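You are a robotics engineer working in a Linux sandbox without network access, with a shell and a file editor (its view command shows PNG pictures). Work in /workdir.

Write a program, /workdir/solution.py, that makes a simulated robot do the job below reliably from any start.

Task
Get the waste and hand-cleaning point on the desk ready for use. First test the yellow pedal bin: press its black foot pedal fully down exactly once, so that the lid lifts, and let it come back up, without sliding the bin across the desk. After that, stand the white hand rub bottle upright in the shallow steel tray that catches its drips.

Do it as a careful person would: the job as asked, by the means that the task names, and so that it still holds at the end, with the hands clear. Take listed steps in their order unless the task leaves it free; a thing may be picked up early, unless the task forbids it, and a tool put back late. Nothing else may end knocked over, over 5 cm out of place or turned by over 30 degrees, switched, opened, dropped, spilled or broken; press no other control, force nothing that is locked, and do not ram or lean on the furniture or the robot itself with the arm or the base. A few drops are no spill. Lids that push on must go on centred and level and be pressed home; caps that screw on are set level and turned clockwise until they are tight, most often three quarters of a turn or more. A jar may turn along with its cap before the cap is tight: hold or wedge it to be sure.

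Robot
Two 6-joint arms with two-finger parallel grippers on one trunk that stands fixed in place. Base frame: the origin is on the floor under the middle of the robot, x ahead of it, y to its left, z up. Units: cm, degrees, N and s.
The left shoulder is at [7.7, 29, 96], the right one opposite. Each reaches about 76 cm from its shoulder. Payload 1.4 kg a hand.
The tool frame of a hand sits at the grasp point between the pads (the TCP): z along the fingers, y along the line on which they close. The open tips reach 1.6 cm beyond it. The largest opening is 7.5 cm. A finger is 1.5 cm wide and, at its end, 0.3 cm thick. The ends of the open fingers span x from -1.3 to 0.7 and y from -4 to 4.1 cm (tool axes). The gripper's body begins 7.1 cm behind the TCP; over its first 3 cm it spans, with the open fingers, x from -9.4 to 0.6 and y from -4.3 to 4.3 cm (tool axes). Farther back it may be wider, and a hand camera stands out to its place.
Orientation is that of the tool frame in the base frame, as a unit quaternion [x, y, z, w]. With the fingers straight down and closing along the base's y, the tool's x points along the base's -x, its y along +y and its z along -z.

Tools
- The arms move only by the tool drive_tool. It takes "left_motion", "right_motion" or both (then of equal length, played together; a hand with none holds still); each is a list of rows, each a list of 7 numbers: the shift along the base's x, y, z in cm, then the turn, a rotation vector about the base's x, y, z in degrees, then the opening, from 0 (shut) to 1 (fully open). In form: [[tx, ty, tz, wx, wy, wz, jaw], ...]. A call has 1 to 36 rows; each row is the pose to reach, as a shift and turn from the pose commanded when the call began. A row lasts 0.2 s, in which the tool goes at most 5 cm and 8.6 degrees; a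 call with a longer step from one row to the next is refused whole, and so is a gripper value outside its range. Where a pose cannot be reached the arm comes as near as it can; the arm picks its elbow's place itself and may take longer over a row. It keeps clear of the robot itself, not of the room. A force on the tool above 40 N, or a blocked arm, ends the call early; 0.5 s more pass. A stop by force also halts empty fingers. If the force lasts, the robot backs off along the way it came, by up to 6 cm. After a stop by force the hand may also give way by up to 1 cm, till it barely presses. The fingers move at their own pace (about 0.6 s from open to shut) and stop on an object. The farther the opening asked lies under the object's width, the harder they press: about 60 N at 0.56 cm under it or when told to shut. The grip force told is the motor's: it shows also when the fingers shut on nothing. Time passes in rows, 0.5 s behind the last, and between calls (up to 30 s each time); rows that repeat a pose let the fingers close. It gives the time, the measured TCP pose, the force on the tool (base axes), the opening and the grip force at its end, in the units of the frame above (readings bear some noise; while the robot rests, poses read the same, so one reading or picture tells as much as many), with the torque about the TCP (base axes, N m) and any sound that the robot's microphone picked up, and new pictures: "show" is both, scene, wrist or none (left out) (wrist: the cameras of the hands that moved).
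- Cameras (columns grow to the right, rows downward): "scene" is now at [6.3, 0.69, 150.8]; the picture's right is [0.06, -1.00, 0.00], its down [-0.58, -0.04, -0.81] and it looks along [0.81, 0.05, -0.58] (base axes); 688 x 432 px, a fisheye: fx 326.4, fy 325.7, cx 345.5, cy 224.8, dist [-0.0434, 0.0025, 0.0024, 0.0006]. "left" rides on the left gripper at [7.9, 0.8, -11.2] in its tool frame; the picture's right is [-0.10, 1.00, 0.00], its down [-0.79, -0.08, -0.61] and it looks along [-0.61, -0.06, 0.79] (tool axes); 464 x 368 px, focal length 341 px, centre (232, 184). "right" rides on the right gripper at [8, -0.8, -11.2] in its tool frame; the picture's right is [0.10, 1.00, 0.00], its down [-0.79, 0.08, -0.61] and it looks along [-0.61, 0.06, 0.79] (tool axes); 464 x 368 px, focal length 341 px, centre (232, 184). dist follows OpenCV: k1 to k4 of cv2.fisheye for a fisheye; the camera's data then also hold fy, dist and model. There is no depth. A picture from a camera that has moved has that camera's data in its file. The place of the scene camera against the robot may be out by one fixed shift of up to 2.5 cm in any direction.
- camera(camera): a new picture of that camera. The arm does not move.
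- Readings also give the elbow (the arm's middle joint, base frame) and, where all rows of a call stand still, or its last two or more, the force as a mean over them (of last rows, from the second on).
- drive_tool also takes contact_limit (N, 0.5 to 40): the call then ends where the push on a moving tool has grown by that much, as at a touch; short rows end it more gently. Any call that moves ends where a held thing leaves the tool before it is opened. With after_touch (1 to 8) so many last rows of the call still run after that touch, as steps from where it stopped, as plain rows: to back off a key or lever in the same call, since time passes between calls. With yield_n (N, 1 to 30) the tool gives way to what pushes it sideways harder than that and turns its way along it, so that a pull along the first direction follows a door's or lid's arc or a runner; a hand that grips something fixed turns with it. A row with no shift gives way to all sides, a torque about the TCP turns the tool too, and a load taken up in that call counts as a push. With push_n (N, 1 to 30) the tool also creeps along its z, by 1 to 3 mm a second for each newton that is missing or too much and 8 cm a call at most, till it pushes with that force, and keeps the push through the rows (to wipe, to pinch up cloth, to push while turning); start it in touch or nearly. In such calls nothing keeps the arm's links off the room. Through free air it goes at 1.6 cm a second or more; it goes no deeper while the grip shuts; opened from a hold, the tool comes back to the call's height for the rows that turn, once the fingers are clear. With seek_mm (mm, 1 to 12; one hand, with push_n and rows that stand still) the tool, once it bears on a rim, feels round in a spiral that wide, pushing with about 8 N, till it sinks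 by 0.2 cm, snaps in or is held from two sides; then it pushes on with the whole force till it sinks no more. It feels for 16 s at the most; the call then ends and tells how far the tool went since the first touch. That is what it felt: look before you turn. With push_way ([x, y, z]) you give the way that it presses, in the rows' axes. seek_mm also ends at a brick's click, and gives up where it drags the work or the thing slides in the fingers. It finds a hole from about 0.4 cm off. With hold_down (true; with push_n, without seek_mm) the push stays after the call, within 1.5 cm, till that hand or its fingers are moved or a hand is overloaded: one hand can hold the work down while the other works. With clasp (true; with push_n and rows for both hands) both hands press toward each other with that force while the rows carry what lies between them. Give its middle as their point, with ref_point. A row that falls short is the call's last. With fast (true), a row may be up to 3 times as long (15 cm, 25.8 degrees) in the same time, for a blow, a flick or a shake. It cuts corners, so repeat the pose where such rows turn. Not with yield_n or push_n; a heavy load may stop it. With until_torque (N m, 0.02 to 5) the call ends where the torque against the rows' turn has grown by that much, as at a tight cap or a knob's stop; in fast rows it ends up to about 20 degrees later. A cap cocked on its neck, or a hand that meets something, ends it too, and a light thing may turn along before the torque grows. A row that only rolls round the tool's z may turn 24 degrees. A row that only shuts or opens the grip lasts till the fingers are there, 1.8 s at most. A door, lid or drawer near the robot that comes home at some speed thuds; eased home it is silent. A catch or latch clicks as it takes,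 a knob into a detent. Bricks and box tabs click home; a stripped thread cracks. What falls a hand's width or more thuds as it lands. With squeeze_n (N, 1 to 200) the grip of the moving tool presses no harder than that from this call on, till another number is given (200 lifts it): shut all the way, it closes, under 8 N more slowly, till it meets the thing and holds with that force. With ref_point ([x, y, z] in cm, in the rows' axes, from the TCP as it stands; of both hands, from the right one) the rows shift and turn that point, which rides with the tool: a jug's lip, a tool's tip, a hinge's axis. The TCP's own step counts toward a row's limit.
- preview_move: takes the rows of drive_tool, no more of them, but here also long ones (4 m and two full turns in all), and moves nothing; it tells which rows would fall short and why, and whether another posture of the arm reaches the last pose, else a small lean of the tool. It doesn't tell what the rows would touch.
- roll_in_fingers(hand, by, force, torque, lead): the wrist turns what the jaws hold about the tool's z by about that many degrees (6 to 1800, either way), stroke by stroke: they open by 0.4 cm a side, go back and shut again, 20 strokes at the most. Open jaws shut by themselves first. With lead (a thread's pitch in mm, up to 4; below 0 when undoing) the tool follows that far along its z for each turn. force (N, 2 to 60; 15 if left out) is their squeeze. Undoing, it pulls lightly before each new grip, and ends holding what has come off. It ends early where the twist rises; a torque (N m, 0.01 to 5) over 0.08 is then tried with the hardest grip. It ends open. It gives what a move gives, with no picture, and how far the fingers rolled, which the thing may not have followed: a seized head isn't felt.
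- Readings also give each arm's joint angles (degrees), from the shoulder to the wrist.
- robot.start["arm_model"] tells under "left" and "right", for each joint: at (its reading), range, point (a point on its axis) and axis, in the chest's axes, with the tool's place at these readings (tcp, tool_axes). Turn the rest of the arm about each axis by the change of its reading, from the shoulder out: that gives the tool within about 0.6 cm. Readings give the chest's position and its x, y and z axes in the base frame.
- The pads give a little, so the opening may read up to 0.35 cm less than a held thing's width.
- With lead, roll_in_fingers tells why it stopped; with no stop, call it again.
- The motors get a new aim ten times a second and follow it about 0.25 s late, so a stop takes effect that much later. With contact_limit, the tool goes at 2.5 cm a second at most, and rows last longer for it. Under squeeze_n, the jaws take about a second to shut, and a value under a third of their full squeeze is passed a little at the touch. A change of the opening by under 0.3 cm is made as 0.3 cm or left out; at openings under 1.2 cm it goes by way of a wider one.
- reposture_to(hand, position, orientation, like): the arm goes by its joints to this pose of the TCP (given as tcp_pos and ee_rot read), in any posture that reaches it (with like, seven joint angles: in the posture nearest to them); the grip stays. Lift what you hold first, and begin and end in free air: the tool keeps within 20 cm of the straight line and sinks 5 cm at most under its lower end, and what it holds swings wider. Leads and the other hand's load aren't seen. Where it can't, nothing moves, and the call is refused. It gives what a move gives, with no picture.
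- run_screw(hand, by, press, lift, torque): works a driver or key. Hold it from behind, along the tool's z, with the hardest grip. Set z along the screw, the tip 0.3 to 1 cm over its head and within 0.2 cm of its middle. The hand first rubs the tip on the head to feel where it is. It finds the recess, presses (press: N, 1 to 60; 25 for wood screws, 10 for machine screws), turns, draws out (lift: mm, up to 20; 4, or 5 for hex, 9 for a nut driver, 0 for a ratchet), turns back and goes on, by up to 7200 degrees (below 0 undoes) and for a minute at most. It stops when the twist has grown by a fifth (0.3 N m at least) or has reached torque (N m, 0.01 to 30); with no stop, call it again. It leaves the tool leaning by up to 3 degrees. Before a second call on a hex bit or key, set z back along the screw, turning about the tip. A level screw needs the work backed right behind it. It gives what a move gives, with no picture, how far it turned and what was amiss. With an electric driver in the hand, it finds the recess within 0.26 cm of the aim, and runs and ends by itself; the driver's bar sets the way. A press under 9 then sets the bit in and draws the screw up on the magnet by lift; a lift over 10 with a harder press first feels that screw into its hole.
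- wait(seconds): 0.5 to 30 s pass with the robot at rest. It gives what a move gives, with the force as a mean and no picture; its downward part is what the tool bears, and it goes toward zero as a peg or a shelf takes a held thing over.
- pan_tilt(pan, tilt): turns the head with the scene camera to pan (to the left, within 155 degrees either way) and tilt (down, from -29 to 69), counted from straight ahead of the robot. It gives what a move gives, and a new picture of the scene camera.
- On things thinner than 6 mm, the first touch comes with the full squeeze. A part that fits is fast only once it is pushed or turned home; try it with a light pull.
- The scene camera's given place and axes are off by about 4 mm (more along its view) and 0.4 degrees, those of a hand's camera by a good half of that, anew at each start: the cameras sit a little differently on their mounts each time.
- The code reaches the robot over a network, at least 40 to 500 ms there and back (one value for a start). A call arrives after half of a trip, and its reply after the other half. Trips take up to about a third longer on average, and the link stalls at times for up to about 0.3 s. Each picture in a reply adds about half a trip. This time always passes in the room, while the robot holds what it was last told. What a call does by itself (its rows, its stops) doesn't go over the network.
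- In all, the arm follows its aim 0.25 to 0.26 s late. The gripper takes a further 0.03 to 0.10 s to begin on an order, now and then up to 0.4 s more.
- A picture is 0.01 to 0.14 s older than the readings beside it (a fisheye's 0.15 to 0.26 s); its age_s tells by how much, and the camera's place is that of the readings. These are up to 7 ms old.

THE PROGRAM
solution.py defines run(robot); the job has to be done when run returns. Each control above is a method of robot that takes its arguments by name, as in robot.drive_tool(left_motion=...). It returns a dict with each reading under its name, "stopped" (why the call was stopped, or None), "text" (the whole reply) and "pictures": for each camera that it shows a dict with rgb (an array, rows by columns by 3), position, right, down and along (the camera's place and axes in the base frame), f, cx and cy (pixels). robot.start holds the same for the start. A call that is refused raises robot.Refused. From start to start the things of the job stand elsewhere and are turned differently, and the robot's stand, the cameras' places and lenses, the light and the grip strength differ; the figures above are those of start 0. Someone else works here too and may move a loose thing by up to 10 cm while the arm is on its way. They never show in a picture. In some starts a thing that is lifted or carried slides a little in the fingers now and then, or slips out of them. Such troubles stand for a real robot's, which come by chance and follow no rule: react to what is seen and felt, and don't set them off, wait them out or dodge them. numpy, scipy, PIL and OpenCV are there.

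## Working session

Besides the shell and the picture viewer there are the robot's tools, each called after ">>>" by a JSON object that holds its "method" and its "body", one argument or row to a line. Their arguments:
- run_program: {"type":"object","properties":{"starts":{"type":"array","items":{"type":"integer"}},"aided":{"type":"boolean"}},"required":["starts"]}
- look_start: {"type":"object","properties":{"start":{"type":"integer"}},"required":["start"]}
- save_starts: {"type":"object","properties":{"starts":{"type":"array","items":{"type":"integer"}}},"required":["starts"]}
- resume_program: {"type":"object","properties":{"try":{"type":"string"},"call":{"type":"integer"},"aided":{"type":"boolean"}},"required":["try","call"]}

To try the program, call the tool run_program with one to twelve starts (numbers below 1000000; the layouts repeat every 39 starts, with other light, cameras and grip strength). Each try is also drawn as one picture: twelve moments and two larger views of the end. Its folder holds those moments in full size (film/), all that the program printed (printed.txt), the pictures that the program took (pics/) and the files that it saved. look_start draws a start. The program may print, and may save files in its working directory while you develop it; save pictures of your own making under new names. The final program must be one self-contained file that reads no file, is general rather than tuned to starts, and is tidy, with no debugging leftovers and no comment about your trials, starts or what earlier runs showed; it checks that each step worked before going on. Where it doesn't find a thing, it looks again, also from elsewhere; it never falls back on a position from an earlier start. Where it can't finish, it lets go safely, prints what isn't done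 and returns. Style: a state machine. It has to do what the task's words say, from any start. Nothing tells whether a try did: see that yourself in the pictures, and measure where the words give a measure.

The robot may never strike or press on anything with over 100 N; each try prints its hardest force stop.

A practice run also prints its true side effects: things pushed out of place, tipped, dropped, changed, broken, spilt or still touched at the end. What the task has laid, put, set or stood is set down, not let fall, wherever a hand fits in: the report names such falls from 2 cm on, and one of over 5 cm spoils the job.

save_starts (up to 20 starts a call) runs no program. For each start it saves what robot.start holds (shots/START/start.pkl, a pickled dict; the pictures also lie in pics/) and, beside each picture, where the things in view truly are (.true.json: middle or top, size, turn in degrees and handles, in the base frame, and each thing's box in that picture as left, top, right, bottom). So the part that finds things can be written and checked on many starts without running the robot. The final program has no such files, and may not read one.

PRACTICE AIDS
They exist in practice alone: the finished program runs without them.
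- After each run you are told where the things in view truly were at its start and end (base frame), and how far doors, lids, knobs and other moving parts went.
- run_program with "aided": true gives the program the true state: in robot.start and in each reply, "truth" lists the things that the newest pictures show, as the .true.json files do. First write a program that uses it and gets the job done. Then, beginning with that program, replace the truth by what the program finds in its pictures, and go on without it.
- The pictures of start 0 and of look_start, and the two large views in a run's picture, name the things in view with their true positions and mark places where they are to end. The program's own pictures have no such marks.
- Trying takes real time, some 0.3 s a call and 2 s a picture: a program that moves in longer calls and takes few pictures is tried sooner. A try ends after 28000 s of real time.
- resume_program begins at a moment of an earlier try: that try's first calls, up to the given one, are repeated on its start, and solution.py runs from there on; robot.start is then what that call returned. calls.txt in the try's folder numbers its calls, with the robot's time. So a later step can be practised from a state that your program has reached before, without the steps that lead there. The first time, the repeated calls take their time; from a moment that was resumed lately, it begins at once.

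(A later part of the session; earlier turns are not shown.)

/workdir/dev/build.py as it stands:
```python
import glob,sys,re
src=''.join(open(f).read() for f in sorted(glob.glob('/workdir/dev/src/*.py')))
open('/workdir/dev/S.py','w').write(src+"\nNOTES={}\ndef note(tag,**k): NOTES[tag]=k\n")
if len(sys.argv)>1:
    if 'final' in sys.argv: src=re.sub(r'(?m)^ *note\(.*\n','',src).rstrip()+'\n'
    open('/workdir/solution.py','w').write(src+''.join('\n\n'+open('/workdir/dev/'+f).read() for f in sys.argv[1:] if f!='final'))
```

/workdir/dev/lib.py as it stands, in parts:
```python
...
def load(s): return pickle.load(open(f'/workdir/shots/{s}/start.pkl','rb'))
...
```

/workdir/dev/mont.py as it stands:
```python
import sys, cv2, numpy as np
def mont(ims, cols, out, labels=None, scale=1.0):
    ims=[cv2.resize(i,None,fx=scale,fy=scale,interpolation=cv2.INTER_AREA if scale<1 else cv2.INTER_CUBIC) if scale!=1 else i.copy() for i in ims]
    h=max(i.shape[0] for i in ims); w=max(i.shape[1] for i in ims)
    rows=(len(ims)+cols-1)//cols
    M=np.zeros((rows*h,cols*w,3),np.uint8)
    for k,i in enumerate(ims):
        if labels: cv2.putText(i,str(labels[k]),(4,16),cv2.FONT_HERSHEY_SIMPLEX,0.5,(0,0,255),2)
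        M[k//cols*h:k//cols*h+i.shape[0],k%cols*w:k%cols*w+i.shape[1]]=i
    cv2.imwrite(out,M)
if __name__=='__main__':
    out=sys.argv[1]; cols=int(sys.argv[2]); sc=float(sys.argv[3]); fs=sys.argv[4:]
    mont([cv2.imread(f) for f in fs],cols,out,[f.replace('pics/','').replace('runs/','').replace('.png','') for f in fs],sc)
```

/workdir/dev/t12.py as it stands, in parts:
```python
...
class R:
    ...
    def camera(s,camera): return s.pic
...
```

```bash
cd /workdir; cat dev/h_press.py; cat dev/h_log.py; cat dev/src/40_arm.py; cat dev/t23.py; ls runs/025_start1144 runs/025_start1144/pics | head -60
```

```text
_bd = Job.bear_down
def _bear(self, *a):
    if not any(k == 'tip' for n, k, r in LOG if n == 'note'): self.arm.look(); note('tip', F=0, lean=PUSH_LEAN)
    r = _bd(self, *a)
    if a[0] > 10 or a[0] < 1: self.arm.look(); note('tip', F=a[0], lean=PUSH_LEAN)
    return r
Job.bear_down = _bear
Job.reach_for_bottle = lambda self: (setattr(self, 'bottle_placed', True), State.END)[1]
import pickle as _pickle
np.set_printoptions(precision=2, suppress=True, linewidth=200)
LOG = []
class _Spy:
    def __init__(s, robot):
        s._r = robot; s.start = robot.start; s.Refused = robot.Refused
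        LOG.append(('start', {}, dict(robot.start)))
    def __getattr__(s, name):
        f = getattr(s._r, name)
        def call(**k):
            r = f(**k); LOG.append((name, k, dict(r))); return r
        return call
def _plain(x): return [_plain(y) for y in x] if isinstance(x, (list, tuple)) else x
def note(tag, **k):
    f = k.pop('fit', None)
    if f is not None: k['trace'] = [(lambda u: u[f.view.shows(u)])(f.trace(i)[1]) for i in range(len(f.parts))]; k['hidden'] = np.packbits(f.view.hidden)
    LOG.append(('note', tag, {a: _plain(b) for a, b in k.items()}))
MOST_SETBACKS = 5
_run = run
def run(robot):
    try: _run(_Spy(robot))
    finally: _pickle.dump(LOG, open('log.pkl', 'wb'))
# ---------------------------------------------------------------- driving an arm

FRICTION_LAG = np.array([0.2, 0.5, 0.4, 0.45, 0.3, 0.3])  # degrees by which a moving joint trails
MOST_ROWS, ROW_TURN = 36, 7.5


class Setback(Exception):
    """A step did not work."""


def between(postures, step):
    """A path through postures on which no joint turns by more than step at a time."""
    path = [postures[0][None]]
    for here, there in zip(postures, postures[1:]):
        path.append(np.linspace(here, there, int(np.abs(there - here).max() / step) + 2)[1:])
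    return np.concatenate(path)


class Arm(Chain):
    """Drives one arm. Its joints are soft, so each command leads the aim by what they will give."""

    def __init__(self, robot, side):
        super().__init__(robot.start, side)
        self.robot, self.jaw, self.heard = robot, 1.0, ""
        self.read(robot.start)
        self.start_over()

    def read(self, reply):
        self.now = self.posture(reply)
        self.position = np.array(reply[self.side + "_tcp_pos"])
        self.rotation = Rotation.from_quat(reply[self.side + "_ee_rot"]).as_matrix()
        self.opening = reply[self.side + "_gripper_width"]
        self.heard += str(reply.get("heard", ""))

    @property
    def pose(self):
        return Pose(self.rotation, self.position)

    def start_over(self):
        """Take the measured posture as the commanded one, as the robot does after a stop."""
        self.aim = self.command = self.now
        self.push, self.lead, self.trim = np.zeros(3), np.zeros(6), np.zeros(6)

    def give(self, posture, push):
        return np.degrees(self.torques(posture, push, FINGERTIP) / STIFFNESS)

    def move(self, postures=(), pace=4.0, push=None, rest=1, **options):
        """Go through the postures at pace cm a row, while the tool's push changes evenly to push."""
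        aims = between([self.aim, self.aim, *postures], 1.0)
        pushes = np.linspace(self.push, self.push if push is None else push, len(aims))
        leads = [self.lead]
        for step in np.diff(aims, axis=0):
            leads.append(np.clip(leads[-1] + 5 * step, -FRICTION_LAG, FRICTION_LAG))
        commands = aims + self.give(aims, pushes) + leads + self.trim
        self.aim, self.push, self.lead = aims[-1], pushes[-1], leads[-1]
        self.send(between([self.command, *commands[1:]], 0.5), pace, rest, options)

    def send(self, commands, pace, rest, options):
        positions, rotations = self.tool(commands)
        turns = Rotation.from_matrix(rotations[1:] @ np.swapaxes(rotations[:-1], 1, 2)).magnitude()
        steps = np.maximum(np.linalg.norm(np.diff(positions, axis=0), axis=1) / pace, np.degrees(turns) / ROW_TURN)
        clock = np.append(0.0, np.cumsum(steps + 1e-6))
        ticks = np.append(np.linspace(0, clock[-1], int(clock[-1]) + 2)[1:], [clock[-1]] * rest)
        commands = np.stack([np.interp(ticks, clock, joint) for joint in commands.T], axis=1)
        for batch in np.array_split(commands, -(-len(commands) // MOST_ROWS)):
            (origin, axes), (positions, rotations) = self.tool(self.command), self.tool(batch)
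            twists = Rotation.from_matrix(rotations @ axes.T).as_rotvec(degrees=True)
            rows = np.column_stack([positions - origin, twists, np.full(len(batch), self.jaw)])
            reply = self.robot.drive_tool(**{self.side + "_motion": rows.tolist()}, **options)
            self.command = batch[-1]
            self.read(reply)
            trouble = reply["stopped"] or next((key for key in reply if "out of reach" in key), None)
            if trouble:
                self.start_over()
                raise Setback(f"the {self.side} arm stopped: {trouble}")

    def go(self, position, rotation=None, **options):
        """Move the tool along a straight line."""
        start, axes = self.tool(self.aim)
        twist = Rotation.from_matrix((axes if rotation is None else rotation) @ axes.T).as_rotvec(degrees=True)
        shares = np.linspace(0, 1, 12)[1:, None]
        postures = self.solve(start + shares * (position - start), twisted(shares * twist) @ axes)
        if np.isnan(postures).any():
            raise Setback(f"the {self.side} arm does not reach far enough")
        self.move(postures, **options)

    def shift(self, by, **options):
        self.go(self.tool(self.aim)[0] + by, **options)

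    def correct(self):
        """Trim the next commands by what the arm is off its aim."""
        miss = self.aim - self.now
        miss *= np.abs(miss) > 0.1
        self.trim = self.trim + 0.8 * miss
        self.lead = np.clip(self.lead + 2 * miss, -FRICTION_LAG, FRICTION_LAG)

    def settle(self, within=0.2):
        for _ in range(3):
            if np.linalg.norm(self.tool(self.aim)[0] - self.position) > within:
                self.correct()
                self.move(pace=1.0)

    def relax(self):
        """Command the posture that the arm has, so that it does not spring off when it lets go."""
        self.send(np.array([self.command, self.now]), 0.5, 1, {})
        self.aim = self.command
        self.push, self.lead, self.trim = np.zeros(3), np.zeros(6), np.zeros(6)

    def grip(self, jaw, **options):
        if jaw != self.jaw:
            self.jaw = jaw
            self.move(rest=6, **options)

    def look(self):
        """A picture of the hand's camera, with the gripper masked out."""
        view = View(self.robot.camera(camera=self.side)["pictures"][self.side])
        fingers = [(piece + [0, self.opening / 2, 0]) * [1, side, 1] for piece in FINGER_PIECES for side in (1, -1)]
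        view.cover(map(self.pose.of, [BODY_PIECE, *fingers]), 9)
        return view


# true place of the fingertip on the pedal (distance from the bin's axis; flat 13.05..17.0)
from t12 import *
np.set_printoptions(precision=1)
def one(run):
    L=log(run); rb=R(L[0][2]); arms={h:Arm(rb,h) for h in('left','right')}; out=[]; ang=0
    for n,k,r in L:
        if n=='drive_tool':
            for a in arms.values(): a.read(r)
        if n=='camera':
            rb.pic=r; side=k['camera']; T=things(r)
            if 'pedal' in T: ang=T['pedal']['now']; pz=T['pedal']['pivot'][2]-75
        if n=='note' and k=='survey': lay={a:(Pose(*b) if b else None) for a,b in r.items()}
        if n=='note' and k=='pedal': seen=r['values']
        if n=='note' and k=='tip':
            a=arms[side]; v=a.look(); v.cover([displaced(lay['bottle'],seen,a.position).of(BOTTLE_ROOM)],0)
            pv=np.array([9.5,0,pz]); parts=bin_parts(v,.01); parts[0]=parts[0]._replace(solids=[(PEDAL-pv)@turned('Y',-ang).T+pv])
            place=lambda x: displaced(lay['bin'],x,a.position)
            f=max((Fit(v,parts,place,seen,.6*np.array([1,1,1,2.5,2.5,2.5,1])).refine((14,10,6,3,2),seen+np.r_[dx*lay['bin'].rotation[:,0]+dz*UP,0,0,0,0]) for dx in(-.7,0,.7) for dz in(-.3,0,.3)),key=lambda f:f.shares.sum()); seen=f.values
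            tip=f.pose.inverse().of(a.pose.of(np.array([[0,0,1.6],[.7,0,1.6],[-1.3,0,1.6]])))
            out.append([r['F'],ang,-tip[0,0],tip[0,1],f.shares.sum(),-tip[1,0],np.hypot(*tip[2,:2])]); lean=r['lean']
    o=np.array(out); return '%s lean %.2f minshare %.1f low corner<=%.1f top corner>=%.1f y %.1f..%.1f\n   '%(run[9:],lean,o[:,4].min(),o[:,5].max(),o[:,6].min(),o[:,3].min(),o[:,3].max())+' '.join('%.0f/%.0f:%.1f'%tuple(x[:3]) for x in o)
with Pool(2) as P:
    for s in P.imap(one,runs(sys.argv[1])): print(s.replace('-0:','0:'))
runs/025_start1144:
calls.txt
film
film.png
pics
printed.txt
solution.py

runs/025_start1144/pics:
000_left.json
000_left.png
000_right.json
000_right.png
000_scene.json
000_scene.png
001_scene.json
001_scene.png
005_scene.json
005_scene.png
006_scene.json
006_scene.png
007_scene.json
007_scene.png
008_scene.json
008_scene.png
011_scene.json
011_scene.png
013_right.json
013_right.png
017_right.json
017_right.png
019_right.json
019_right.png
040_scene.json
040_scene.png
041_scene.json
041_scene.png
042_scene.json
042_scene.png
043_scene.json
043_scene.png
044_scene.json
044_scene.png
047_scene.json
047_scene.png
048_left.json
048_left.png
050_left.json
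050_left.png
054_left.json
054_left.png
056_scene.json
056_scene.png
058_left.json
058_left.png
065_scene.json
065_scene.png
066_scene.json
066_scene.png
067_scene.json
```

```bash
cd /workdir; python3 dev/build.py h_log.py h_press.py
```

```text
(no output)
```

>>> {"method": "run_program", "body": {
  "starts": [1144],
  "aided": true
}}

```text
start 1144: the program ran to its end; ended at 77 s after 52 calls; force stops 0; side effects: none; picture: runs/026_start1144/film.png
truly, at the start (base frame, cm): soiled waste bin pedal middle [55.4, -24.6, 78.9], turned to -0.0 degrees (shut 0.0, open 6.0); hand rub bottle middle [64.4, -7.0, 84.5], turned 168.0 degrees; instrument tray top [65.8, 13.2, 75.3], turned 122.0 degrees; instrument tray middle [65.8, 13.2, 75.9], turned 122.0 degrees
truly, at the end (base frame, cm): soiled waste bin pedal middle [55.4, -24.6, 78.9], turned to -0.0 degrees (shut 0.0, open 6.0); hand rub bottle middle [64.4, -7.0, 84.5], turned 168.0 degrees; instrument tray top [65.8, 13.2, 75.3], turned 122.0 degrees
truly, parts that move: soiled waste bin pedal turns from 0 (shut) to 6 (open) degrees: -0 at the start, -0 to 6.5 on the way, -0 at the end; soiled waste bin lid turns from 0 (shut) to 94 (open) degrees: -0 at the start, -0 to 35.1 on the way, -0 at the end
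```

View /workdir/runs/025_start1144/film.png

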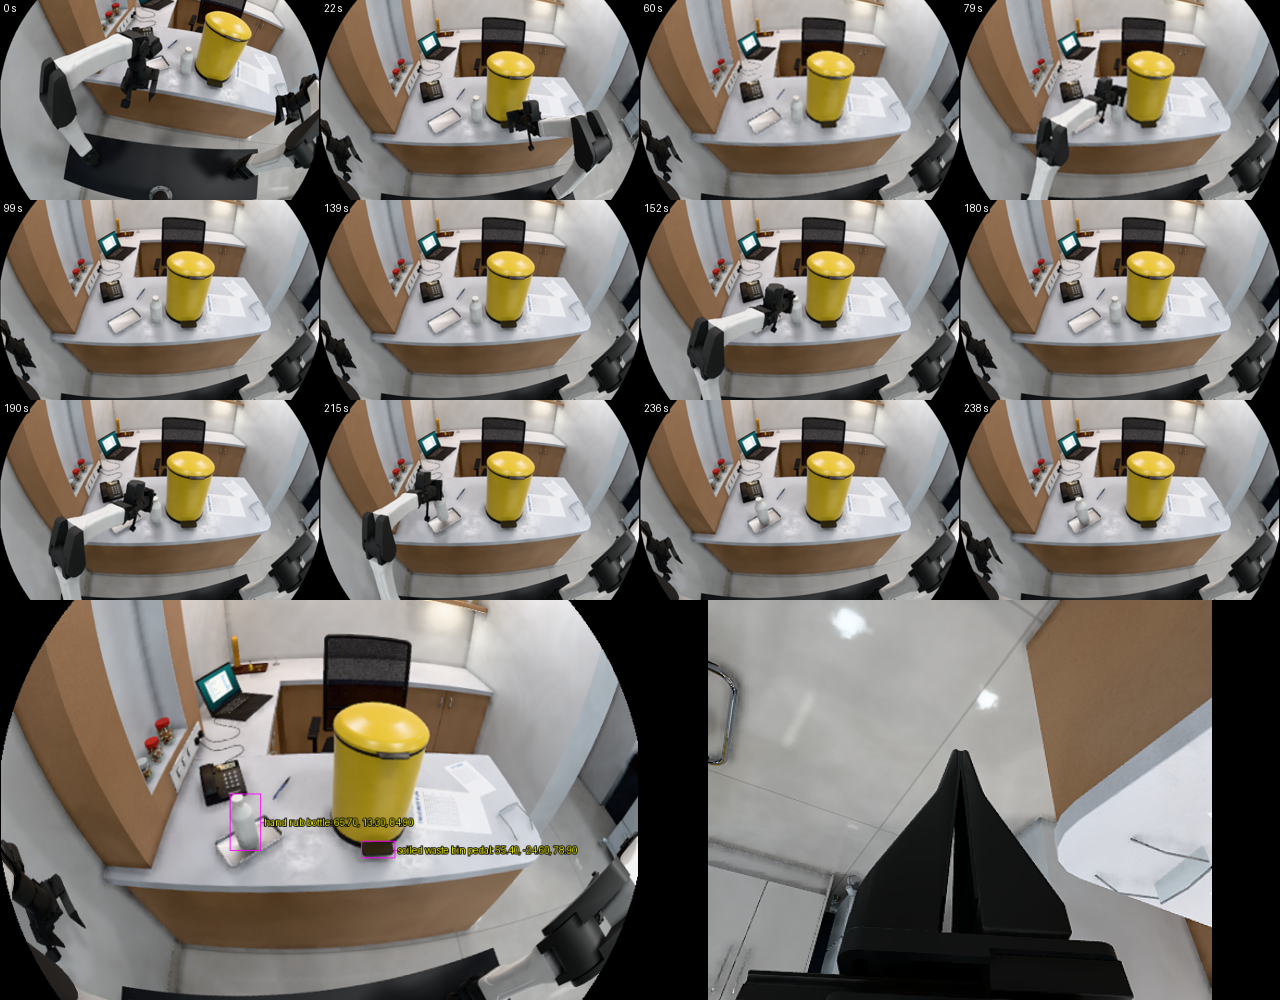

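```bash
cd /workdir/dev; python3 tl.py 026_start1144 AIM_AT_PEDAL WITHDRAW | cut -c1-220; python3 t23.py 026_start1144; python3 mont.py view/z.png 3 1 ../runs/025_start1144/pics/{013_right,017_right,019_right}.png
```

```text
== 026_start1144
AIM_AT_PEDAL
      press plan left 22.63 [ 20.  28. -75.] 1.62 9.16 47.06 20.21 4.44
      press plan right 29.26 [ 0. 44.  0.] 2.0 13.35 117.63 20.44 3.33
  21.5 [ 48.  -25.4  86.2] p43.9 [2 0 1] 7.5 
    scene -0.0 [64.4, -7.0, 84.5] 0
      stayed 594 0.94 0.94 [0 0 0] 0.67
      stayed 255 0.87 0.87 [0 0 0] 0.36
  24.5 [ 48.  -25.4  86.2] p44.0 [-1  0  2] 0.0 
    right -0.0 [64.4, -7.0, 84.5] 0
      pedal [0.9 1.  0.9] [ 0.2 -0.1 -0.8  2.1  3.7 -0.7 -1.1]
  27.4 [ 51.7 -25.1  82.8] p47.5 [-4 -1  1] 0.0 
    right -0.0 [64.4, -7.0, 84.5] 0
      pedal [0.8 0.7 0.8] [ 0.2 -0.1 -0.8  1.6  3.9 -0.9 -1.6]
  30.1 [ 53.9 -24.7  80.9] p47.6 [-7 -2  2] 0.0 
    right -0.0 [64.4, -7.0, 84.5] 0
      pedal [0.6 0.9 0.8] [ 0.2  0.1 -0.7  1.9  3.6 -0.4 -1.3]
  32.3 [ 54.  -24.6  81. ] p47.5 [ 3 -1 -1] 0.0 
PRESS_PEDAL
  34.6 [ 54.4 -24.5  79.9] p46.2 [0 0 3] 0.0 
    right 0.0 [64.4, -7.0, 84.5] 0
      tip 0 0.17
  36.6 [ 54.2 -24.4  79.9] p46.9 [4 0 3] 0.0 
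      press 5.0 -0.59 0.0
  37.9 [ 54.1 -24.5  79.9] p47.1 [2 0 5] 0.0 
      press 7.0 -0.56 0.0
  39.3 [ 54.1 -24.5  79.8] p47.1 [ 1 -1  7] 0.0 
      press 9.0 -0.53 0.0
  40.6 [ 54.1 -24.5  79.8] p47.0 [-1 -1  8] 0.0 
    right 0.0 [64.4, -7.0, 84.5] 0
      tip 11.0 0.17
      press 11.0 -0.5 0.0
  42.2 [ 54.3 -24.5  79.8] p46.5 [-1 -1 12] 0.0 
    right 0.0 [64.4, -7.0, 84.5] 0
      tip 13.0 0.17
      press 13.0 -0.43 0.0
  44.0 [ 54.6 -24.5  79.6] p45.9 [-2  0 12] 0.0 
    right 0.0 [64.4, -7.0, 84.5] 0
      tip 15.0 0.17
      press 15.0 -0.3 0.0
  45.9 [ 54.6 -24.5  79.6] p45.7 [ 0  0 14] 0.0 
    right 0.0 [64.4, -7.0, 84.5] 0
      tip 17.0 0.17
      press 17.0 -0.25 0.0
  47.5 [ 54.5 -24.5  79.1] p45.9 [-1  1 15] 0.0 
    right 1.2 [64.4, -7.0, 84.5] 0
      tip 19.0 0.17
      press 19.0 0.2 0.0
  49.0 [ 54.2 -24.5  78.2] p46.9 [ 2  0 14] 0.0 
    right 3.3 [64.4, -7.0, 84.5] 0
      tip 19.0 0.17
      press 19.0 1.09 0.0
  50.6 [ 54.2 -24.5  77. ] p46.9 [ 3  0 11] 0.0  click
    right 6.5 [64.4, -7.0, 84.5] 0
      tip 19.0 0.17
    scene 6.5 [64.4, -7.0, 84.5] 0
      press 19.0 2.31 68.0
  52.6 [ 54.1 -24.6  76.7] p46.9 [-4 -1 19] 0.0 
    right 6.5 [64.4, -7.0, 84.5] 0
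      tip 19.0 0.17
    scene 6.5 [64.4, -7.0, 84.5] 0
      press 19.0 2.59 68.0
RELEASE_PEDAL
  55.4 [ 54.3 -24.5  76.9] p46.1 [-5  0 14] 0.0 
    right 6.5 [64.4, -7.0, 84.5] 0
      tip 12.67 0.17
  58.1 [ 54.4 -24.4  77. ] p46.0 [ 0 -1  3] 0.0 
  60.2 [ 54.4 -24.4  77.5] p46.1 [2 0 0] 0.0 
    right 5.6 [64.4, -7.0, 84.5] 0
      tip 0.0 0.17
  67.6 [ 53.8 -24.4  80.5] p48.1 [-2  0 -3] 0.0  thud
1144 lean 0.17 minshare 2.2 low corner<=15.2 top corner>=13.1 y 0.1..0.4
   0/0:14.6 11/0:14.7 13/0:14.4 15/0:14.0 17/0:13.9 19/1:14.0 19/3:14.3 19/6:14.3 19/6:14.3 13/6:14.3 0/6:14.4
```

View /workdir/dev/view/z.png

```text
The path /workdir/dev/view/z.png does not exist. Please provide a valid path.
```

```bash
cd /workdir; for r in 025 026; do ls runs/${r}_start1144/pics | grep right.json | head -5 | while read f; do echo $r $f $(python3 -c "
import json,sys
d=json.load(open('runs/${r}_start1144/pics/$f')); print(d.get('position'), d.get('along'))"); done; done; cat dev/src/30_things.py; cat dev/t12.py | head -40
```

```text
025 000_right.json [16.57, -48.71, 111.1] [0.6071, 0.0475, -0.7932]
025 013_right.json [34.4, -27.56, 88.08] [0.9803, 0.1623, -0.1124]
025 017_right.json [38.53, -26.95, 85.62] [0.9724, 0.1598, -0.1699]
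025 019_right.json [40.73, -26.65, 83.76] [0.9737, 0.155, -0.167]
026 000_right.json [16.57, -48.71, 111.1] [0.6071, 0.0475, -0.7932]
026 013_right.json [34.48, -27.61, 88.2] [0.9798, 0.167, -0.1104]
026 016_right.json [38.28, -27.09, 85.69] [0.973, 0.1551, -0.1707]
026 018_right.json [40.6, -26.61, 83.84] [0.9737, 0.1503, -0.1714]
026 022_right.json [40.9, -26.64, 82.49] [0.9757, 0.162, -0.1473]
# ---------------------------------------------------------------- the things on the desk

DESK = 75.0

# Each thing's frame lies in the middle of its foot. The bin's pedal points along -x.
BIN_RADIUS, BIN_HEIGHT = 12.1, 37.4
BIN_FOOT = lathe((12.3, 0.0), (12.3, 2.45))
BIN_WALL = lathe((BIN_RADIUS, 2.45), (BIN_RADIUS, 33.5))
BIN_LID = lathe((12.55, 34.9), (12.55, 35.7), (10.8, BIN_HEIGHT))
LID_HINGE = np.array([12.5, 0.0, 34.9])
PEDAL = slab(4.87, 9.25, 1.1, (0.45, 3.2), (0.0, 3.65), (0.0, 3.9), (0.45, 4.35)) - [15.04, 0.0, 0.0]
PEDAL_SPOT = np.array([-15.0, 0.0, 4.4])
BIN = [BIN_FOOT, BIN_WALL, BIN_LID, PEDAL]

BOTTLE_RADIUS, BOTTLE_HEIGHT, CAP_RADIUS = 3.4, 19.0, 1.77
BOTTLE = [lathe((2.5, 0.0), (3.13, 0.27), (BOTTLE_RADIUS, 0.9), (BOTTLE_RADIUS, 13.06), (3.32, 13.52),
                (3.08, 14.03), (1.48, 16.54)),
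          lathe((1.48, 16.45), (1.48, 16.97)),
          lathe((CAP_RADIUS, 16.97), (CAP_RADIUS, 18.87), (1.64, BOTTLE_HEIGHT))]
CAP_TOP = lathe((1.72, BOTTLE_HEIGHT))
BOTTLE_ROOM = lathe(*[(BOTTLE_RADIUS + 1.2, height) for height in range(0, 15, 2)], (2.8, BOTTLE_HEIGHT + 1))
GRIP_HEIGHT, BOTTLE_WEIGHT = 17.7, 5.0

TRAY_HEIGHT, TRAY_FLOOR = 1.8, 0.3
TRAY_RIM = slab(19.8, 11.8, 1.6, (0.0, 1.45))
TRAY_BED = slab(18.55, 10.55, 1.0, (0.0, 0.65))


def bin_merit(view, place, pixels):
    """Rates poses of the bin by whether these pixels are yellow on its wall and dark on pedal and foot."""
    pixels = pixels[view.shows(pixels)]
    rays = view.rays(pixels)
    yellow, dark = np.clip(4 * (sample(view.yellow, pixels) - 0.45), -1, 1), 2 * sample(view.dark, pixels) - 1
    pedal_box = np.array([PEDAL.min(axis=0), PEDAL.max(axis=0)])[:, None]

    def rate(values):
        rotation, origin = place(values)
        eye, ways = (view.eye - origin) @ rotation, rays @ rotation
        square, dot = ways[:, 0] ** 2 + ways[:, 1] ** 2, ways[:, :2] @ eye[:2]
        root = dot ** 2 - square * (eye[:2] @ eye[:2] - BIN_RADIUS ** 2)
        height = np.where((root > 0) & (dot < 0), eye[2] - ways[:, 2] * (dot + np.sqrt(np.abs(root))) / square, -1)
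        crossings = (pedal_box - eye) / ways
        black = (crossings.min(axis=0).max(axis=1) < crossings.max(axis=0).min(axis=1)) | (np.abs(height - 1.3) < 1.3)
        return (dark[black].sum() + yellow[~black & (height > 0) & (height < 34)].sum()) / 500
    return lambda draws: np.array([rate(values) for values in draws])


def bin_parts(view, faint):
    return [Part([PEDAL], view.tone, 1, 0.025),
            Part([BIN_WALL, BIN_LID], view.yellow, -1, faint, behind=(0,)),
            Part([BIN_FOOT], view.tone, 1, 0.04, behind=(0, 1))]


def yellow_patch(view):
    """Pixels of the largest yellow patch, or None."""
    mask = cv2.morphologyEx(view.is_yellow.astype(np.uint8), cv2.MORPH_CLOSE, np.ones((9, 9), np.uint8))
    count, labels, stats, _ = cv2.connectedComponentsWithStats(mask)
    areas = stats[1:, cv2.CC_STAT_AREA]
    if count < 2 or areas.max() < 1000:
        return None
    return np.argwhere(labels == 1 + areas.argmax())[:, ::-1]


def find_bin(view):
    """The bin's pose as the head camera shows it, or None."""
    patch = yellow_patch(view)
    if patch is None:
        return None
    middle = view.on_level(patch.mean(axis=0), DESK + BIN_HEIGHT / 2 + 3)

    def place(values):
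        return Pose(turned("Z", values[3]), values[:3])
    fit = Fit(view, bin_parts(view, 0.04), place, [*middle[:2], DESK, bearing(middle - view.eye)], [4, 4, 2, 35])
    (left, top), (right, bottom) = patch.min(axis=0) - 15, patch.max(axis=0) + 30
    pixels = np.concatenate([grid(left, right, top, bottom, 4), grid(left, right, bottom - 70, bottom, 2)])
    fit.search(bin_merit(view, place, pixels), rounds=9).refine((5, 3, 2))
    note('bin', shares=fit.shares, fit=fit)
    return fit.pose if fit.shares[0] > 0.4 and fit.shares[1] > 0.5 else None


def lid_angle(view, bin_pose):
    """How far the lid stands open, or None where it is not to be seen."""
    def place(values):
        return Pose(bin_pose.rotation @ turned("Y", values[0]), bin_pose.of(LID_HINGE))
    fit = Fit(view, [Part([BIN_LID - LID_HINGE], view.yellow, -1, 0.04)], place, [0], [90])
    angles, scores = np.arange(-4.0, 96.0), []
    for angle in angles:
        fit.values = [angle]
        _, pixels, normals = fit.trace(0)
        step = sample(view.yellow, pixels - 1.5 * normals) - sample(view.yellow, pixels + 1.5 * normals)
        scores.append(np.mean(step * view.shows(pixels)))
    note('lid', score=max(scores))
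    return angles[np.argmax(scores)] if max(scores) > 0.1 else None


def desk_spots(around, radius):
    """Places on the desk, 10 cm apart, that cover a circle."""
    steps = grid(-7, 8, -7, 8, 1) * 10.0
    return [np.array([*(around[:2] + step), DESK]) for step in steps if np.linalg.norm(step) < radius + 3]


def lay(view, parts, pose):
    """The fit of a thing that may lie a little shifted and turned on its level."""
    def place(values):
        return Pose(turned("Z", values[2]) @ pose.rotation, pose.origin + [values[0], values[1], 0])
    return Fit(view, parts, place, np.zeros(3), [1.0, 1.0, 6.0])


def scan(view, parts, poses, last, faint, depth):
    """The best place for a pale thing within some 6 cm of one of these poses, or None where it does not show.

    The pose in which it was last seen is favoured, and half hidden places elsewhere count for less.
    """
    coarse, fine, hits = grain(view.tone, faint, 1.2), grain(view.tone, faint, 0.7), []
    solid = parts[0].solids[0]
    for pose in poses:
        middle = pose.of(solid.mean(axis=0))
        pixel, scale = view.project(middle), view.focal[0] / np.linalg.norm(middle - view.eye)
        if np.all((pixel > 0) & (pixel < view.size)):
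            shift, score = lay(view, parts, pose).slide(coarse, 2 * int(3 * scale), 2, depth)
            pose = pose._replace(origin=pose.origin + view.on_level(pixel + shift, middle[2]) - middle)
            hits.append((score, min(view.share_shown(pose.of(solid)) / 0.7, 1.0), pose))
    hits = sorted(hits, key=lambda hit: -hit[0] * hit[1])[:12] + ([(0.0, 1.3, last)] if last else [])
    fits = [(weight, lay(view, parts, pose).refine((3, 2, 2))) for _, weight, pose in hits]
    rated = [(weight * fit.slide(fine, 0, 1, depth)[1] * np.sqrt(fit.shares.mean()), fit.pose) for weight, fit in fits]
    note('scan', fits=rated)
    score, pose = max(rated, key=lambda pair: pair[0], default=(0.0, None))
    return pose if score > 0.33 else None


def find_bottle(view, layout, spots):
    """The pose of the bottle near one of these spots, or None."""
    parts = [Part(BOTTLE, view.tone, 0, 0.01), Part([CAP_TOP], view.tone, -1, 0.015)]
    return scan(view, parts, [Pose(np.eye(3), spot) for spot in spots], layout.bottle, 0.012, 3)


def find_tray(view, layout, spots):
    """The pose of the tray near one of these spots, or None."""
    view.cover(map(layout.bottle.of, BOTTLE), 3)
    parts = [Part([TRAY_RIM], view.tone, 1, 0.03), Part([TRAY_BED], view.tone, -1, 0.03)]
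    poses = [Pose(*both) for both in product(turned("Z", np.arange(0, 180, 10)), spots)]
    return scan(view, parts, poses, layout.tray, 0.04, 6)


def has_stayed(before, now, pose, solids):
    """Whether the edges round a thing are still best matched where it was. A hidden thing counts as unmoved."""
    points, ways = outline(now.eye, [pose.of(solid) for solid in solids])
    band = np.arange(-4, 5, 2)[:, None, None] * in_picture(now, points, ways)[1]
    shifts = np.pad(grid(-10, 11, -10, 11, 1), [(0, 0), (0, 1)])
    then, later = before.project(points) + band, now.project(points + shifts[:, None, None]) + band
    shown = before.shows(then) & now.shows(later)
    old, new = (unit((shown * nearest(grain(view.tone, 0.012, 1.2), pixels)).reshape(len(shifts), -1))
                for view, pixels in ((before, then), (now, later)))
    counts, still = shown.sum(axis=(1, 2)), len(shifts) // 2
    likeness = np.sum(old * new.conj(), axis=1).real * counts / (counts + 30)
    note('stayed', n=counts[still], still=likeness[still], best=likeness.max(), at=shifts[likeness.argmax()], far=likeness[np.abs(shifts).max(1) > 2].max())
    return counts[still] < 80 or likeness[still] > max(likeness.max() - 0.05, 0.35)


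def displaced(pose, values, pivot):
    """A pose shifted by the first three values, twisted about the pivot by the next three and spun by the last."""
    shifted = Pose(pose.rotation @ turned("Z", values[6]), pose.origin + values[:3] - pivot)
    return Pose(twisted(values[3:6]), pivot) @ shifted


def sight_pedal(view, tcp, bin_pose, expected, play):
    """The values by which the hand camera shows the bin displaced about the TCP, or None."""
    def place(values):
        return displaced(bin_pose, values, tcp)
    parts, spread = bin_parts(view, 0.01), play * np.array([1, 1, 1, 2.5, 2.5, 2.5, 3.5])
    pixels = grid(3, view.size[0], 3, view.size[1], 7)
    fit = Fit(view, parts, place, expected, spread).search(bin_merit(view, place, pixels))
    # Shadow and gloss distort the pedal's dark patch, so other distances and heights are tried out, in two rounds.
    ways = np.pad([unit(fit.pose.of(PEDAL_SPOT) - view.eye), UP], [(0, 0), (0, 4)])
    fits = [Fit(view, parts, place, expected, spread).refine((10, 6, 3, 2))]
    for steps in (product((-1.4, 0.0, 1.0, 2.0, 3.0), (0.0, play)), product((-1.6, -0.8, 0.8, 1.6, 2.4), (0.0,))):
        fits += [Fit(view, parts, place, expected, spread).refine((10, 6, 3, 2), fit.values + step @ ways)
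                 for step in steps]
        fit = max(fits, key=lambda fit: fit.shares @ [2, 1, 1])
    note('pedal', shares=fit.shares, values=fit.values, fit=fit)
    return fit.values if fit.shares[0] > 0.35 and fit.shares @ [2, 1, 1] > 2.0 else None


def sight_bottle(view, expected, play):
    """The bottle's pose as the hand camera shows it within play of the expected one, or None."""
    cap = expected.of(GRIP_HEIGHT * UP)
    ray = unit(cap - view.eye)

    def place(values):
        rotation = expected.rotation @ twisted([values[3], values[4], 0.0])
        return Pose(rotation, cap + values[:3] - GRIP_HEIGHT * rotation[:, 2])
    fit = Fit(view, [Part(BOTTLE, view.tone, 0, 0.006)], place, np.zeros(5), play * np.array([1, 1, 1, 1.3, 1.3]))
    field, hits = grain(view.tone, 0.01, 2.0), []
    for farther, lean in product(np.arange(-play, play + 0.1, play / 3), play * np.arange(-2, 3)):
        fit.values = np.append(farther * ray, lean * unit((ray @ expected.rotation)[:2]))
        scale = view.focal[0] / ((cap + farther * ray - view.eye) @ view.axes[2])
        shift, score = fit.slide(field, 3 * int(0.4 * play * scale), 3, 5)
        hits.append((score, fit.values + np.append(shift @ view.axes[:2] / scale, [0, 0])))
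    score, fit.values = max(hits, key=lambda hit: hit[0])
    fit.refine((8, 5, 3, 2))
    note('cap', score=score, shares=fit.shares, values=fit.values, fit=fit)
    return fit.pose if score > 0.35 and fit.shares[0] > 0.5 else None


# replay pedal looks
from vis import *; from logs import *; import sys,S
from multiprocessing import Pool
np.set_printoptions(precision=1)
class R:
    def __init__(s,st): s.start=st
    def camera(s,camera): return s.pic
def looks(run,tag):
    L=log(run); rb=R(L[0][2]); arms={h:Arm(rb,h) for h in('left','right')}; k0=0; lay=None
    for n,k,r in L:
        if n=='drive_tool':
            for a in arms.values(): a.read(r)
        if n=='camera': rb.pic=r; side=k['camera']
        if n=='note' and k=='survey': lay={a:(Pose(*b) if b else None) for a,b in r.items()}; k0=0
        if n=='note' and k==tag: yield k0,arms[side],lay,r; k0+=1
def one(run):
    out=[run[2:3]+run[9:].rjust(4)]; ims=[]; n=0
    for k,a,lay,r in looks(run,'pedal'):
        if k==0: seen=np.zeros(7); n+=1
        if seen is None or n>2: continue
        v=a.look(); old=seen
        if lay['bottle']: v.cover([displaced(lay['bottle'],seen,a.position).of(BOTTLE_ROOM)],0)
        seen=sight_pedal(v,a.position,lay['bin'],seen,(1.4,.4,.25)[k]); N=S.NOTES['pedal']
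        out+=['%.2f/%.1f'%(N['shares'][0],N['shares']@[2,1,1]),(N["values"]-old)[[0,1,2,6]]]
        if N['shares']@[2,1,1]<2.6: ims.append(draw(N['fit'])[::-1,::-1])
    return out,ims
if __name__=='__main__':
  ims=[]
  with Pool(2) as P:
    for o,i in P.imap(one,runs(sys.argv[1])): print(*o); ims+=i
  if ims: mont(ims[:6],3,'../view/z.png',scale=.9)
```

```bash
cd /workdir; cat > solution.py <<'E'
import numpy as np
def run(robot):
    s=robot.start
    print({k:v for k,v in s.items() if k.startswith('right') and 'elbow' not in k}, s.get('heard'), s.get('stopped'))
    r=robot.camera(camera='right'); r=robot.camera(camera='scene')
    for t in r.get('truth',[]):
        if 'bin' in str(t): print(str(t)[:400])
E
```

```text
(no output)
```

>>> {"method": "resume_program", "body": {
  "try": "025_start1144",
  "call": 28,
  "aided": true
}}

```text
start 1144: the program ran to its end; ended at 52 s after 2 calls; force stops 1, the hardest at 40 N; side effects: soiled bin pedal is still touched; picture: runs/027_start1144/film.png
truly, at the start (base frame, cm): soiled waste bin pedal middle [55.4, -24.6, 78.9], turned to -0.0 degrees (shut 0.0, open 6.0); hand rub bottle middle [64.4, -7.0, 84.5], turned 168.0 degrees; instrument tray top [65.8, 13.2, 75.3], turned 122.0 degrees; instrument tray middle [65.8, 13.2, 75.9], turned 122.0 degrees
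truly, at the end (base frame, cm): soiled waste bin pedal middle [55.5, -24.6, 76.4], turned to 5.9 degrees (shut 0.0, open 6.0); hand rub bottle middle [64.4, -7.0, 84.5], turned 168.0 degrees; instrument tray top [65.8, 13.2, 75.3], turned 122.0 degrees; soiled waste bin middle [70.4, -25.9, 92.2], turned -95.0 degrees; treatment plan sheet middle [70.7, -58.0, 75.0], its own corners [[56.7, -69.7, 75.0], [77.0, -75.1, 75.1], [84.7, -46.4, 75.1], [64.4, -41.0, 75.0]], 100% lying open; instrument tray middle [65.8, 13.2, 75.9], turned 122.0 degrees; pen middle [89.8, 1.5, 75.5], turned -30.0 degrees
truly, parts that move: soiled waste bin pedal turns from 0 (shut) to 6 (open) degrees: -0 at the start, -0 to 6 on the way, 5.9 at the end; soiled waste bin lid turns from 0 (shut) to 94 (open) degrees: -0 at the start, -0 to 39.6 on the way, 39.6 at the end
{'right_tcp_pos': [55.15, -24.49, 77.37], 'right_ee_rot': [-0.036, 0.922, 0.031, 0.385], 'right_ft_force': [-2.1, -0.4, 0.0], 'right_ft_torque': [-0.05, -0.17, 0.01], 'right_gripper_width': 0.0, 'right_finger_force': 0.0, 'right_joint angles': [6.0, 39.6, 0.0, 113.1, -18.1, 89.4, 1.9], "right joints allow a turn about the tool's z of": [120.0, -120.0]} click stopped in row 3 (right hand): the force on the tool passed its limit at 40 N (the readings are from after the stop); the commanded pose is now the measured one
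{'name': 'soiled waste bin pedal', 'centre': [55.5, -24.6, 76.4], 'handles': [[55.2, -24.6, 76.8]], 'moves': 'turns', 'axis': [-0.09, -1.0, 0.0], 'pivot': [79.8, -26.7, 78.6], 'now': 5.9, 'shut_open': [0.0, 6.0]}
{'name': 'soiled waste bin', 'centre': [70.4, -25.9, 92.2], 'size': [25.0, 25.0, 34.5], 'yaw': -95.0, 'tilt': 0, 'foot_top_z': [75.0, 109.5]}
```

```bash
cd /workdir; cat > solution.py <<'E'
import numpy as np
def run(robot):
    s=robot.start
    print(s['t'],s['right_tcp_pos'],s['right_ft_force'],s['right_joint angles'], s.get('heard'), s.get('stopped'))
    r=robot.camera(camera='right')
    print([t['now'] for t in r.get('truth',[]) if 'pedal' in t['name']])
E
cat runs/027_start1144/calls.txt | tail -5; ls runs/027_start1144/pics
```

```text
26 48.1 s drive_tool
27 49.6 s drive_tool
28 51.1 s drive_tool
29 51.3 s camera
30 51.6 s camera
038_right.json
038_right.png
039_scene.json
039_scene.png
```

>>> {"method": "resume_program", "body": {
  "try": "025_start1144",
  "call": 27,
  "aided": true
}}

```text
start 1144: the program ran to its end; ended at 50 s after 1 calls; force stops 0; side effects: soiled bin pedal is still touched; picture: runs/028_start1144/film.png
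truly, at the start (base frame, cm): soiled waste bin pedal middle [55.4, -24.6, 78.9], turned to -0.0 degrees (shut 0.0, open 6.0); hand rub bottle middle [64.4, -7.0, 84.5], turned 168.0 degrees; instrument tray top [65.8, 13.2, 75.3], turned 122.0 degrees; instrument tray middle [65.8, 13.2, 75.9], turned 122.0 degrees
truly, at the end (base frame, cm): soiled waste bin pedal middle [55.5, -24.6, 77.2], turned to 4.1 degrees (shut 0.0, open 6.0); hand rub bottle middle [64.4, -7.0, 84.5], turned 168.0 degrees; instrument tray top [65.8, 13.2, 75.3], turned 122.0 degrees; soiled waste bin middle [70.4, -25.9, 92.2], turned -95.0 degrees; treatment plan sheet middle [70.7, -58.0, 75.0], its own corners [[56.7, -69.7, 75.0], [77.0, -75.1, 75.1], [84.7, -46.4, 75.1], [64.4, -41.0, 75.0]], 100% lying open; instrument tray middle [65.8, 13.2, 75.9], turned 122.0 degrees; pen middle [89.8, 1.5, 75.5], turned -30.0 degrees
truly, parts that move: soiled waste bin pedal turns from 0 (shut) to 6 (open) degrees: -0 at the start, -0 to 4.1 on the way, 4.1 at the end; soiled waste bin lid turns from 0 (shut) to 94 (open) degrees: -0 at the start, -0 to 41.5 on the way, 41.5 at the end
49.6 [54.14, -24.59, 77.91] [1.9, -0.2, 14.0] [6.1, 37.6, 0.0, 113.1, -13.5, 89.5, 1.7] None None
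[4.0]
```

>>> {"method": "resume_program", "body": {
  "try": "025_start1144",
  "call": 17,
  "aided": true
}}

```text
start 1144: the program ran to its end; ended at 35 s after 1 calls; force stops 0; side effects: none; picture: runs/029_start1144/film.png
truly, at the start (base frame, cm): soiled waste bin pedal middle [55.4, -24.6, 78.9], turned to -0.0 degrees (shut 0.0, open 6.0); hand rub bottle middle [64.4, -7.0, 84.5], turned 168.0 degrees; instrument tray top [65.8, 13.2, 75.3], turned 122.0 degrees; instrument tray middle [65.8, 13.2, 75.9], turned 122.0 degrees
truly, at the end (base frame, cm): soiled waste bin pedal middle [55.4, -24.6, 78.9], turned to -0.0 degrees (shut 0.0, open 6.0); hand rub bottle middle [64.4, -7.0, 84.5], turned 168.0 degrees; instrument tray top [65.8, 13.2, 75.3], turned 122.0 degrees; soiled waste bin middle [70.4, -25.9, 92.2], turned -95.0 degrees; soiled waste bin lid middle [70.3, -25.9, 111.3], turned to -0.0 degrees (shut 0.0, open 94.0); treatment plan sheet middle [70.7, -58.0, 75.0], its own corners [[56.7, -69.7, 75.0], [77.0, -75.1, 75.1], [84.7, -46.4, 75.1], [64.4, -41.0, 75.0]], 100% lying open; instrument tray middle [65.8, 13.2, 75.9], turned 122.0 degrees; pen middle [89.8, 1.5, 75.5], turned -30.0 degrees
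truly, parts that move: soiled waste bin pedal turns from 0 (shut) to 6 (open) degrees: -0 at the start, -0 to -0 on the way, -0 at the end; soiled waste bin lid turns from 0 (shut) to 94 (open) degrees: -0 at the start, -0 to -0 on the way, -0 at the end
34.5 [54.1, -24.49, 80.94] [-4.8, -1.3, 2.2] [6.0, 32.9, 0.0, 111.9, -7.5, 89.1, 2.0] None None
[-0.0]
```

```bash
cd /workdir; ls runs/025_start1144/pics | grep left.png | tr '\n' ' '; sed -n 70,140p runs/025_start1144/calls.txt | awk '{printf "%s:%s:%s ", $1,$2,substr($4,1,3)}'; cat dev/mont.py
```

```text
000_left.png 048_left.png 050_left.png 054_left.png 058_left.png 074_left.png 080_left.png 082_left.png 088_left.png 104_left.png 107_left.png 111_left.png 115_left.png 130_left.png 133_left.png 136_left.png 141_left.png 144_left.png 149_left.png 70:122.7:dri 71:122.9:cam 72:125.7:dri 73:125.9:cam 74:129.4:dri 75:131.4:dri 76:133.3:dri 77:138.7:dri 78:138.9:cam 79:140.3:cam 80:140.7:cam 81:141.0:cam 82:141.7:cam 83:151.6:dri 84:151.8:cam 85:154.5:dri 86:154.8:cam 87:156.8:dri 88:157.9:dri 89:158.1:cam 90:159.8:dri 91:160.9:dri 92:161.2:cam 93:162.5:dri 94:162.7:cam 95:165.4:dri 96:165.6:cam 97:168.7:dri 98:170.4:dri 99:172.3:dri 100:177.6:dri 101:177.8:cam 102:179.2:cam 103:179.6:cam 104:179.9:cam 105:180.6:cam 106:190.2:dri 107:190.4:cam 108:193.2:dri 109:193.4:cam 110:195.3:dri 111:196.4:dri 112:196.6:cam 113:198.6:dri 114:199.7:dri 115:200.0:cam 116:201.3:dri 117:201.5:cam 118:204.2:dri 119:204.4:cam 120:207.5:dri 121:209.2:dri 122:209.5:cam 123:211.7:dri 124:213.0:dri 125:214.1:dri 126:214.5:cam 127:214.9:cam 128:217.0:dri 129:218.5:dri 130:220.0:dri 131:223.2:dri 132:223.3:cam 133:225.0:dri 134:227.5:dri 135:229.4:dri 136:235.0:dri 137:235.2:cam 138:236.5:cam 139:236.9:cam 140:237.2:cam import sys, cv2, numpy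 as np
def mont(ims, cols, out, labels=None, scale=1.0):
    ims=[cv2.resize(i,None,fx=scale,fy=scale,interpolation=cv2.INTER_AREA if scale<1 else cv2.INTER_CUBIC) if scale!=1 else i.copy() for i in ims]
    h=max(i.shape[0] for i in ims); w=max(i.shape[1] for i in ims)
    rows=(len(ims)+cols-1)//cols
    M=np.zeros((rows*h,cols*w,3),np.uint8)
    for k,i in enumerate(ims):
        if labels: cv2.putText(i,str(labels[k]),(4,16),cv2.FONT_HERSHEY_SIMPLEX,0.5,(0,0,255),2)
        M[k//cols*h:k//cols*h+i.shape[0],k%cols*w:k%cols*w+i.shape[1]]=i
    cv2.imwrite(out,M)
if __name__=='__main__':
    out=sys.argv[1]; cols=int(sys.argv[2]); sc=float(sys.argv[3]); fs=sys.argv[4:]
    mont([cv2.imread(f) for f in fs],cols,out,[f.replace('pics/','').replace('runs/','').replace('.png','') for f in fs],sc)
```

```bash
cd /workdir; python3 dev/mont.py view/z.png 3 0.8 runs/025_start1144/pics/{058,088,115,141,144,149}_left.png
```

```text
(no output)
```

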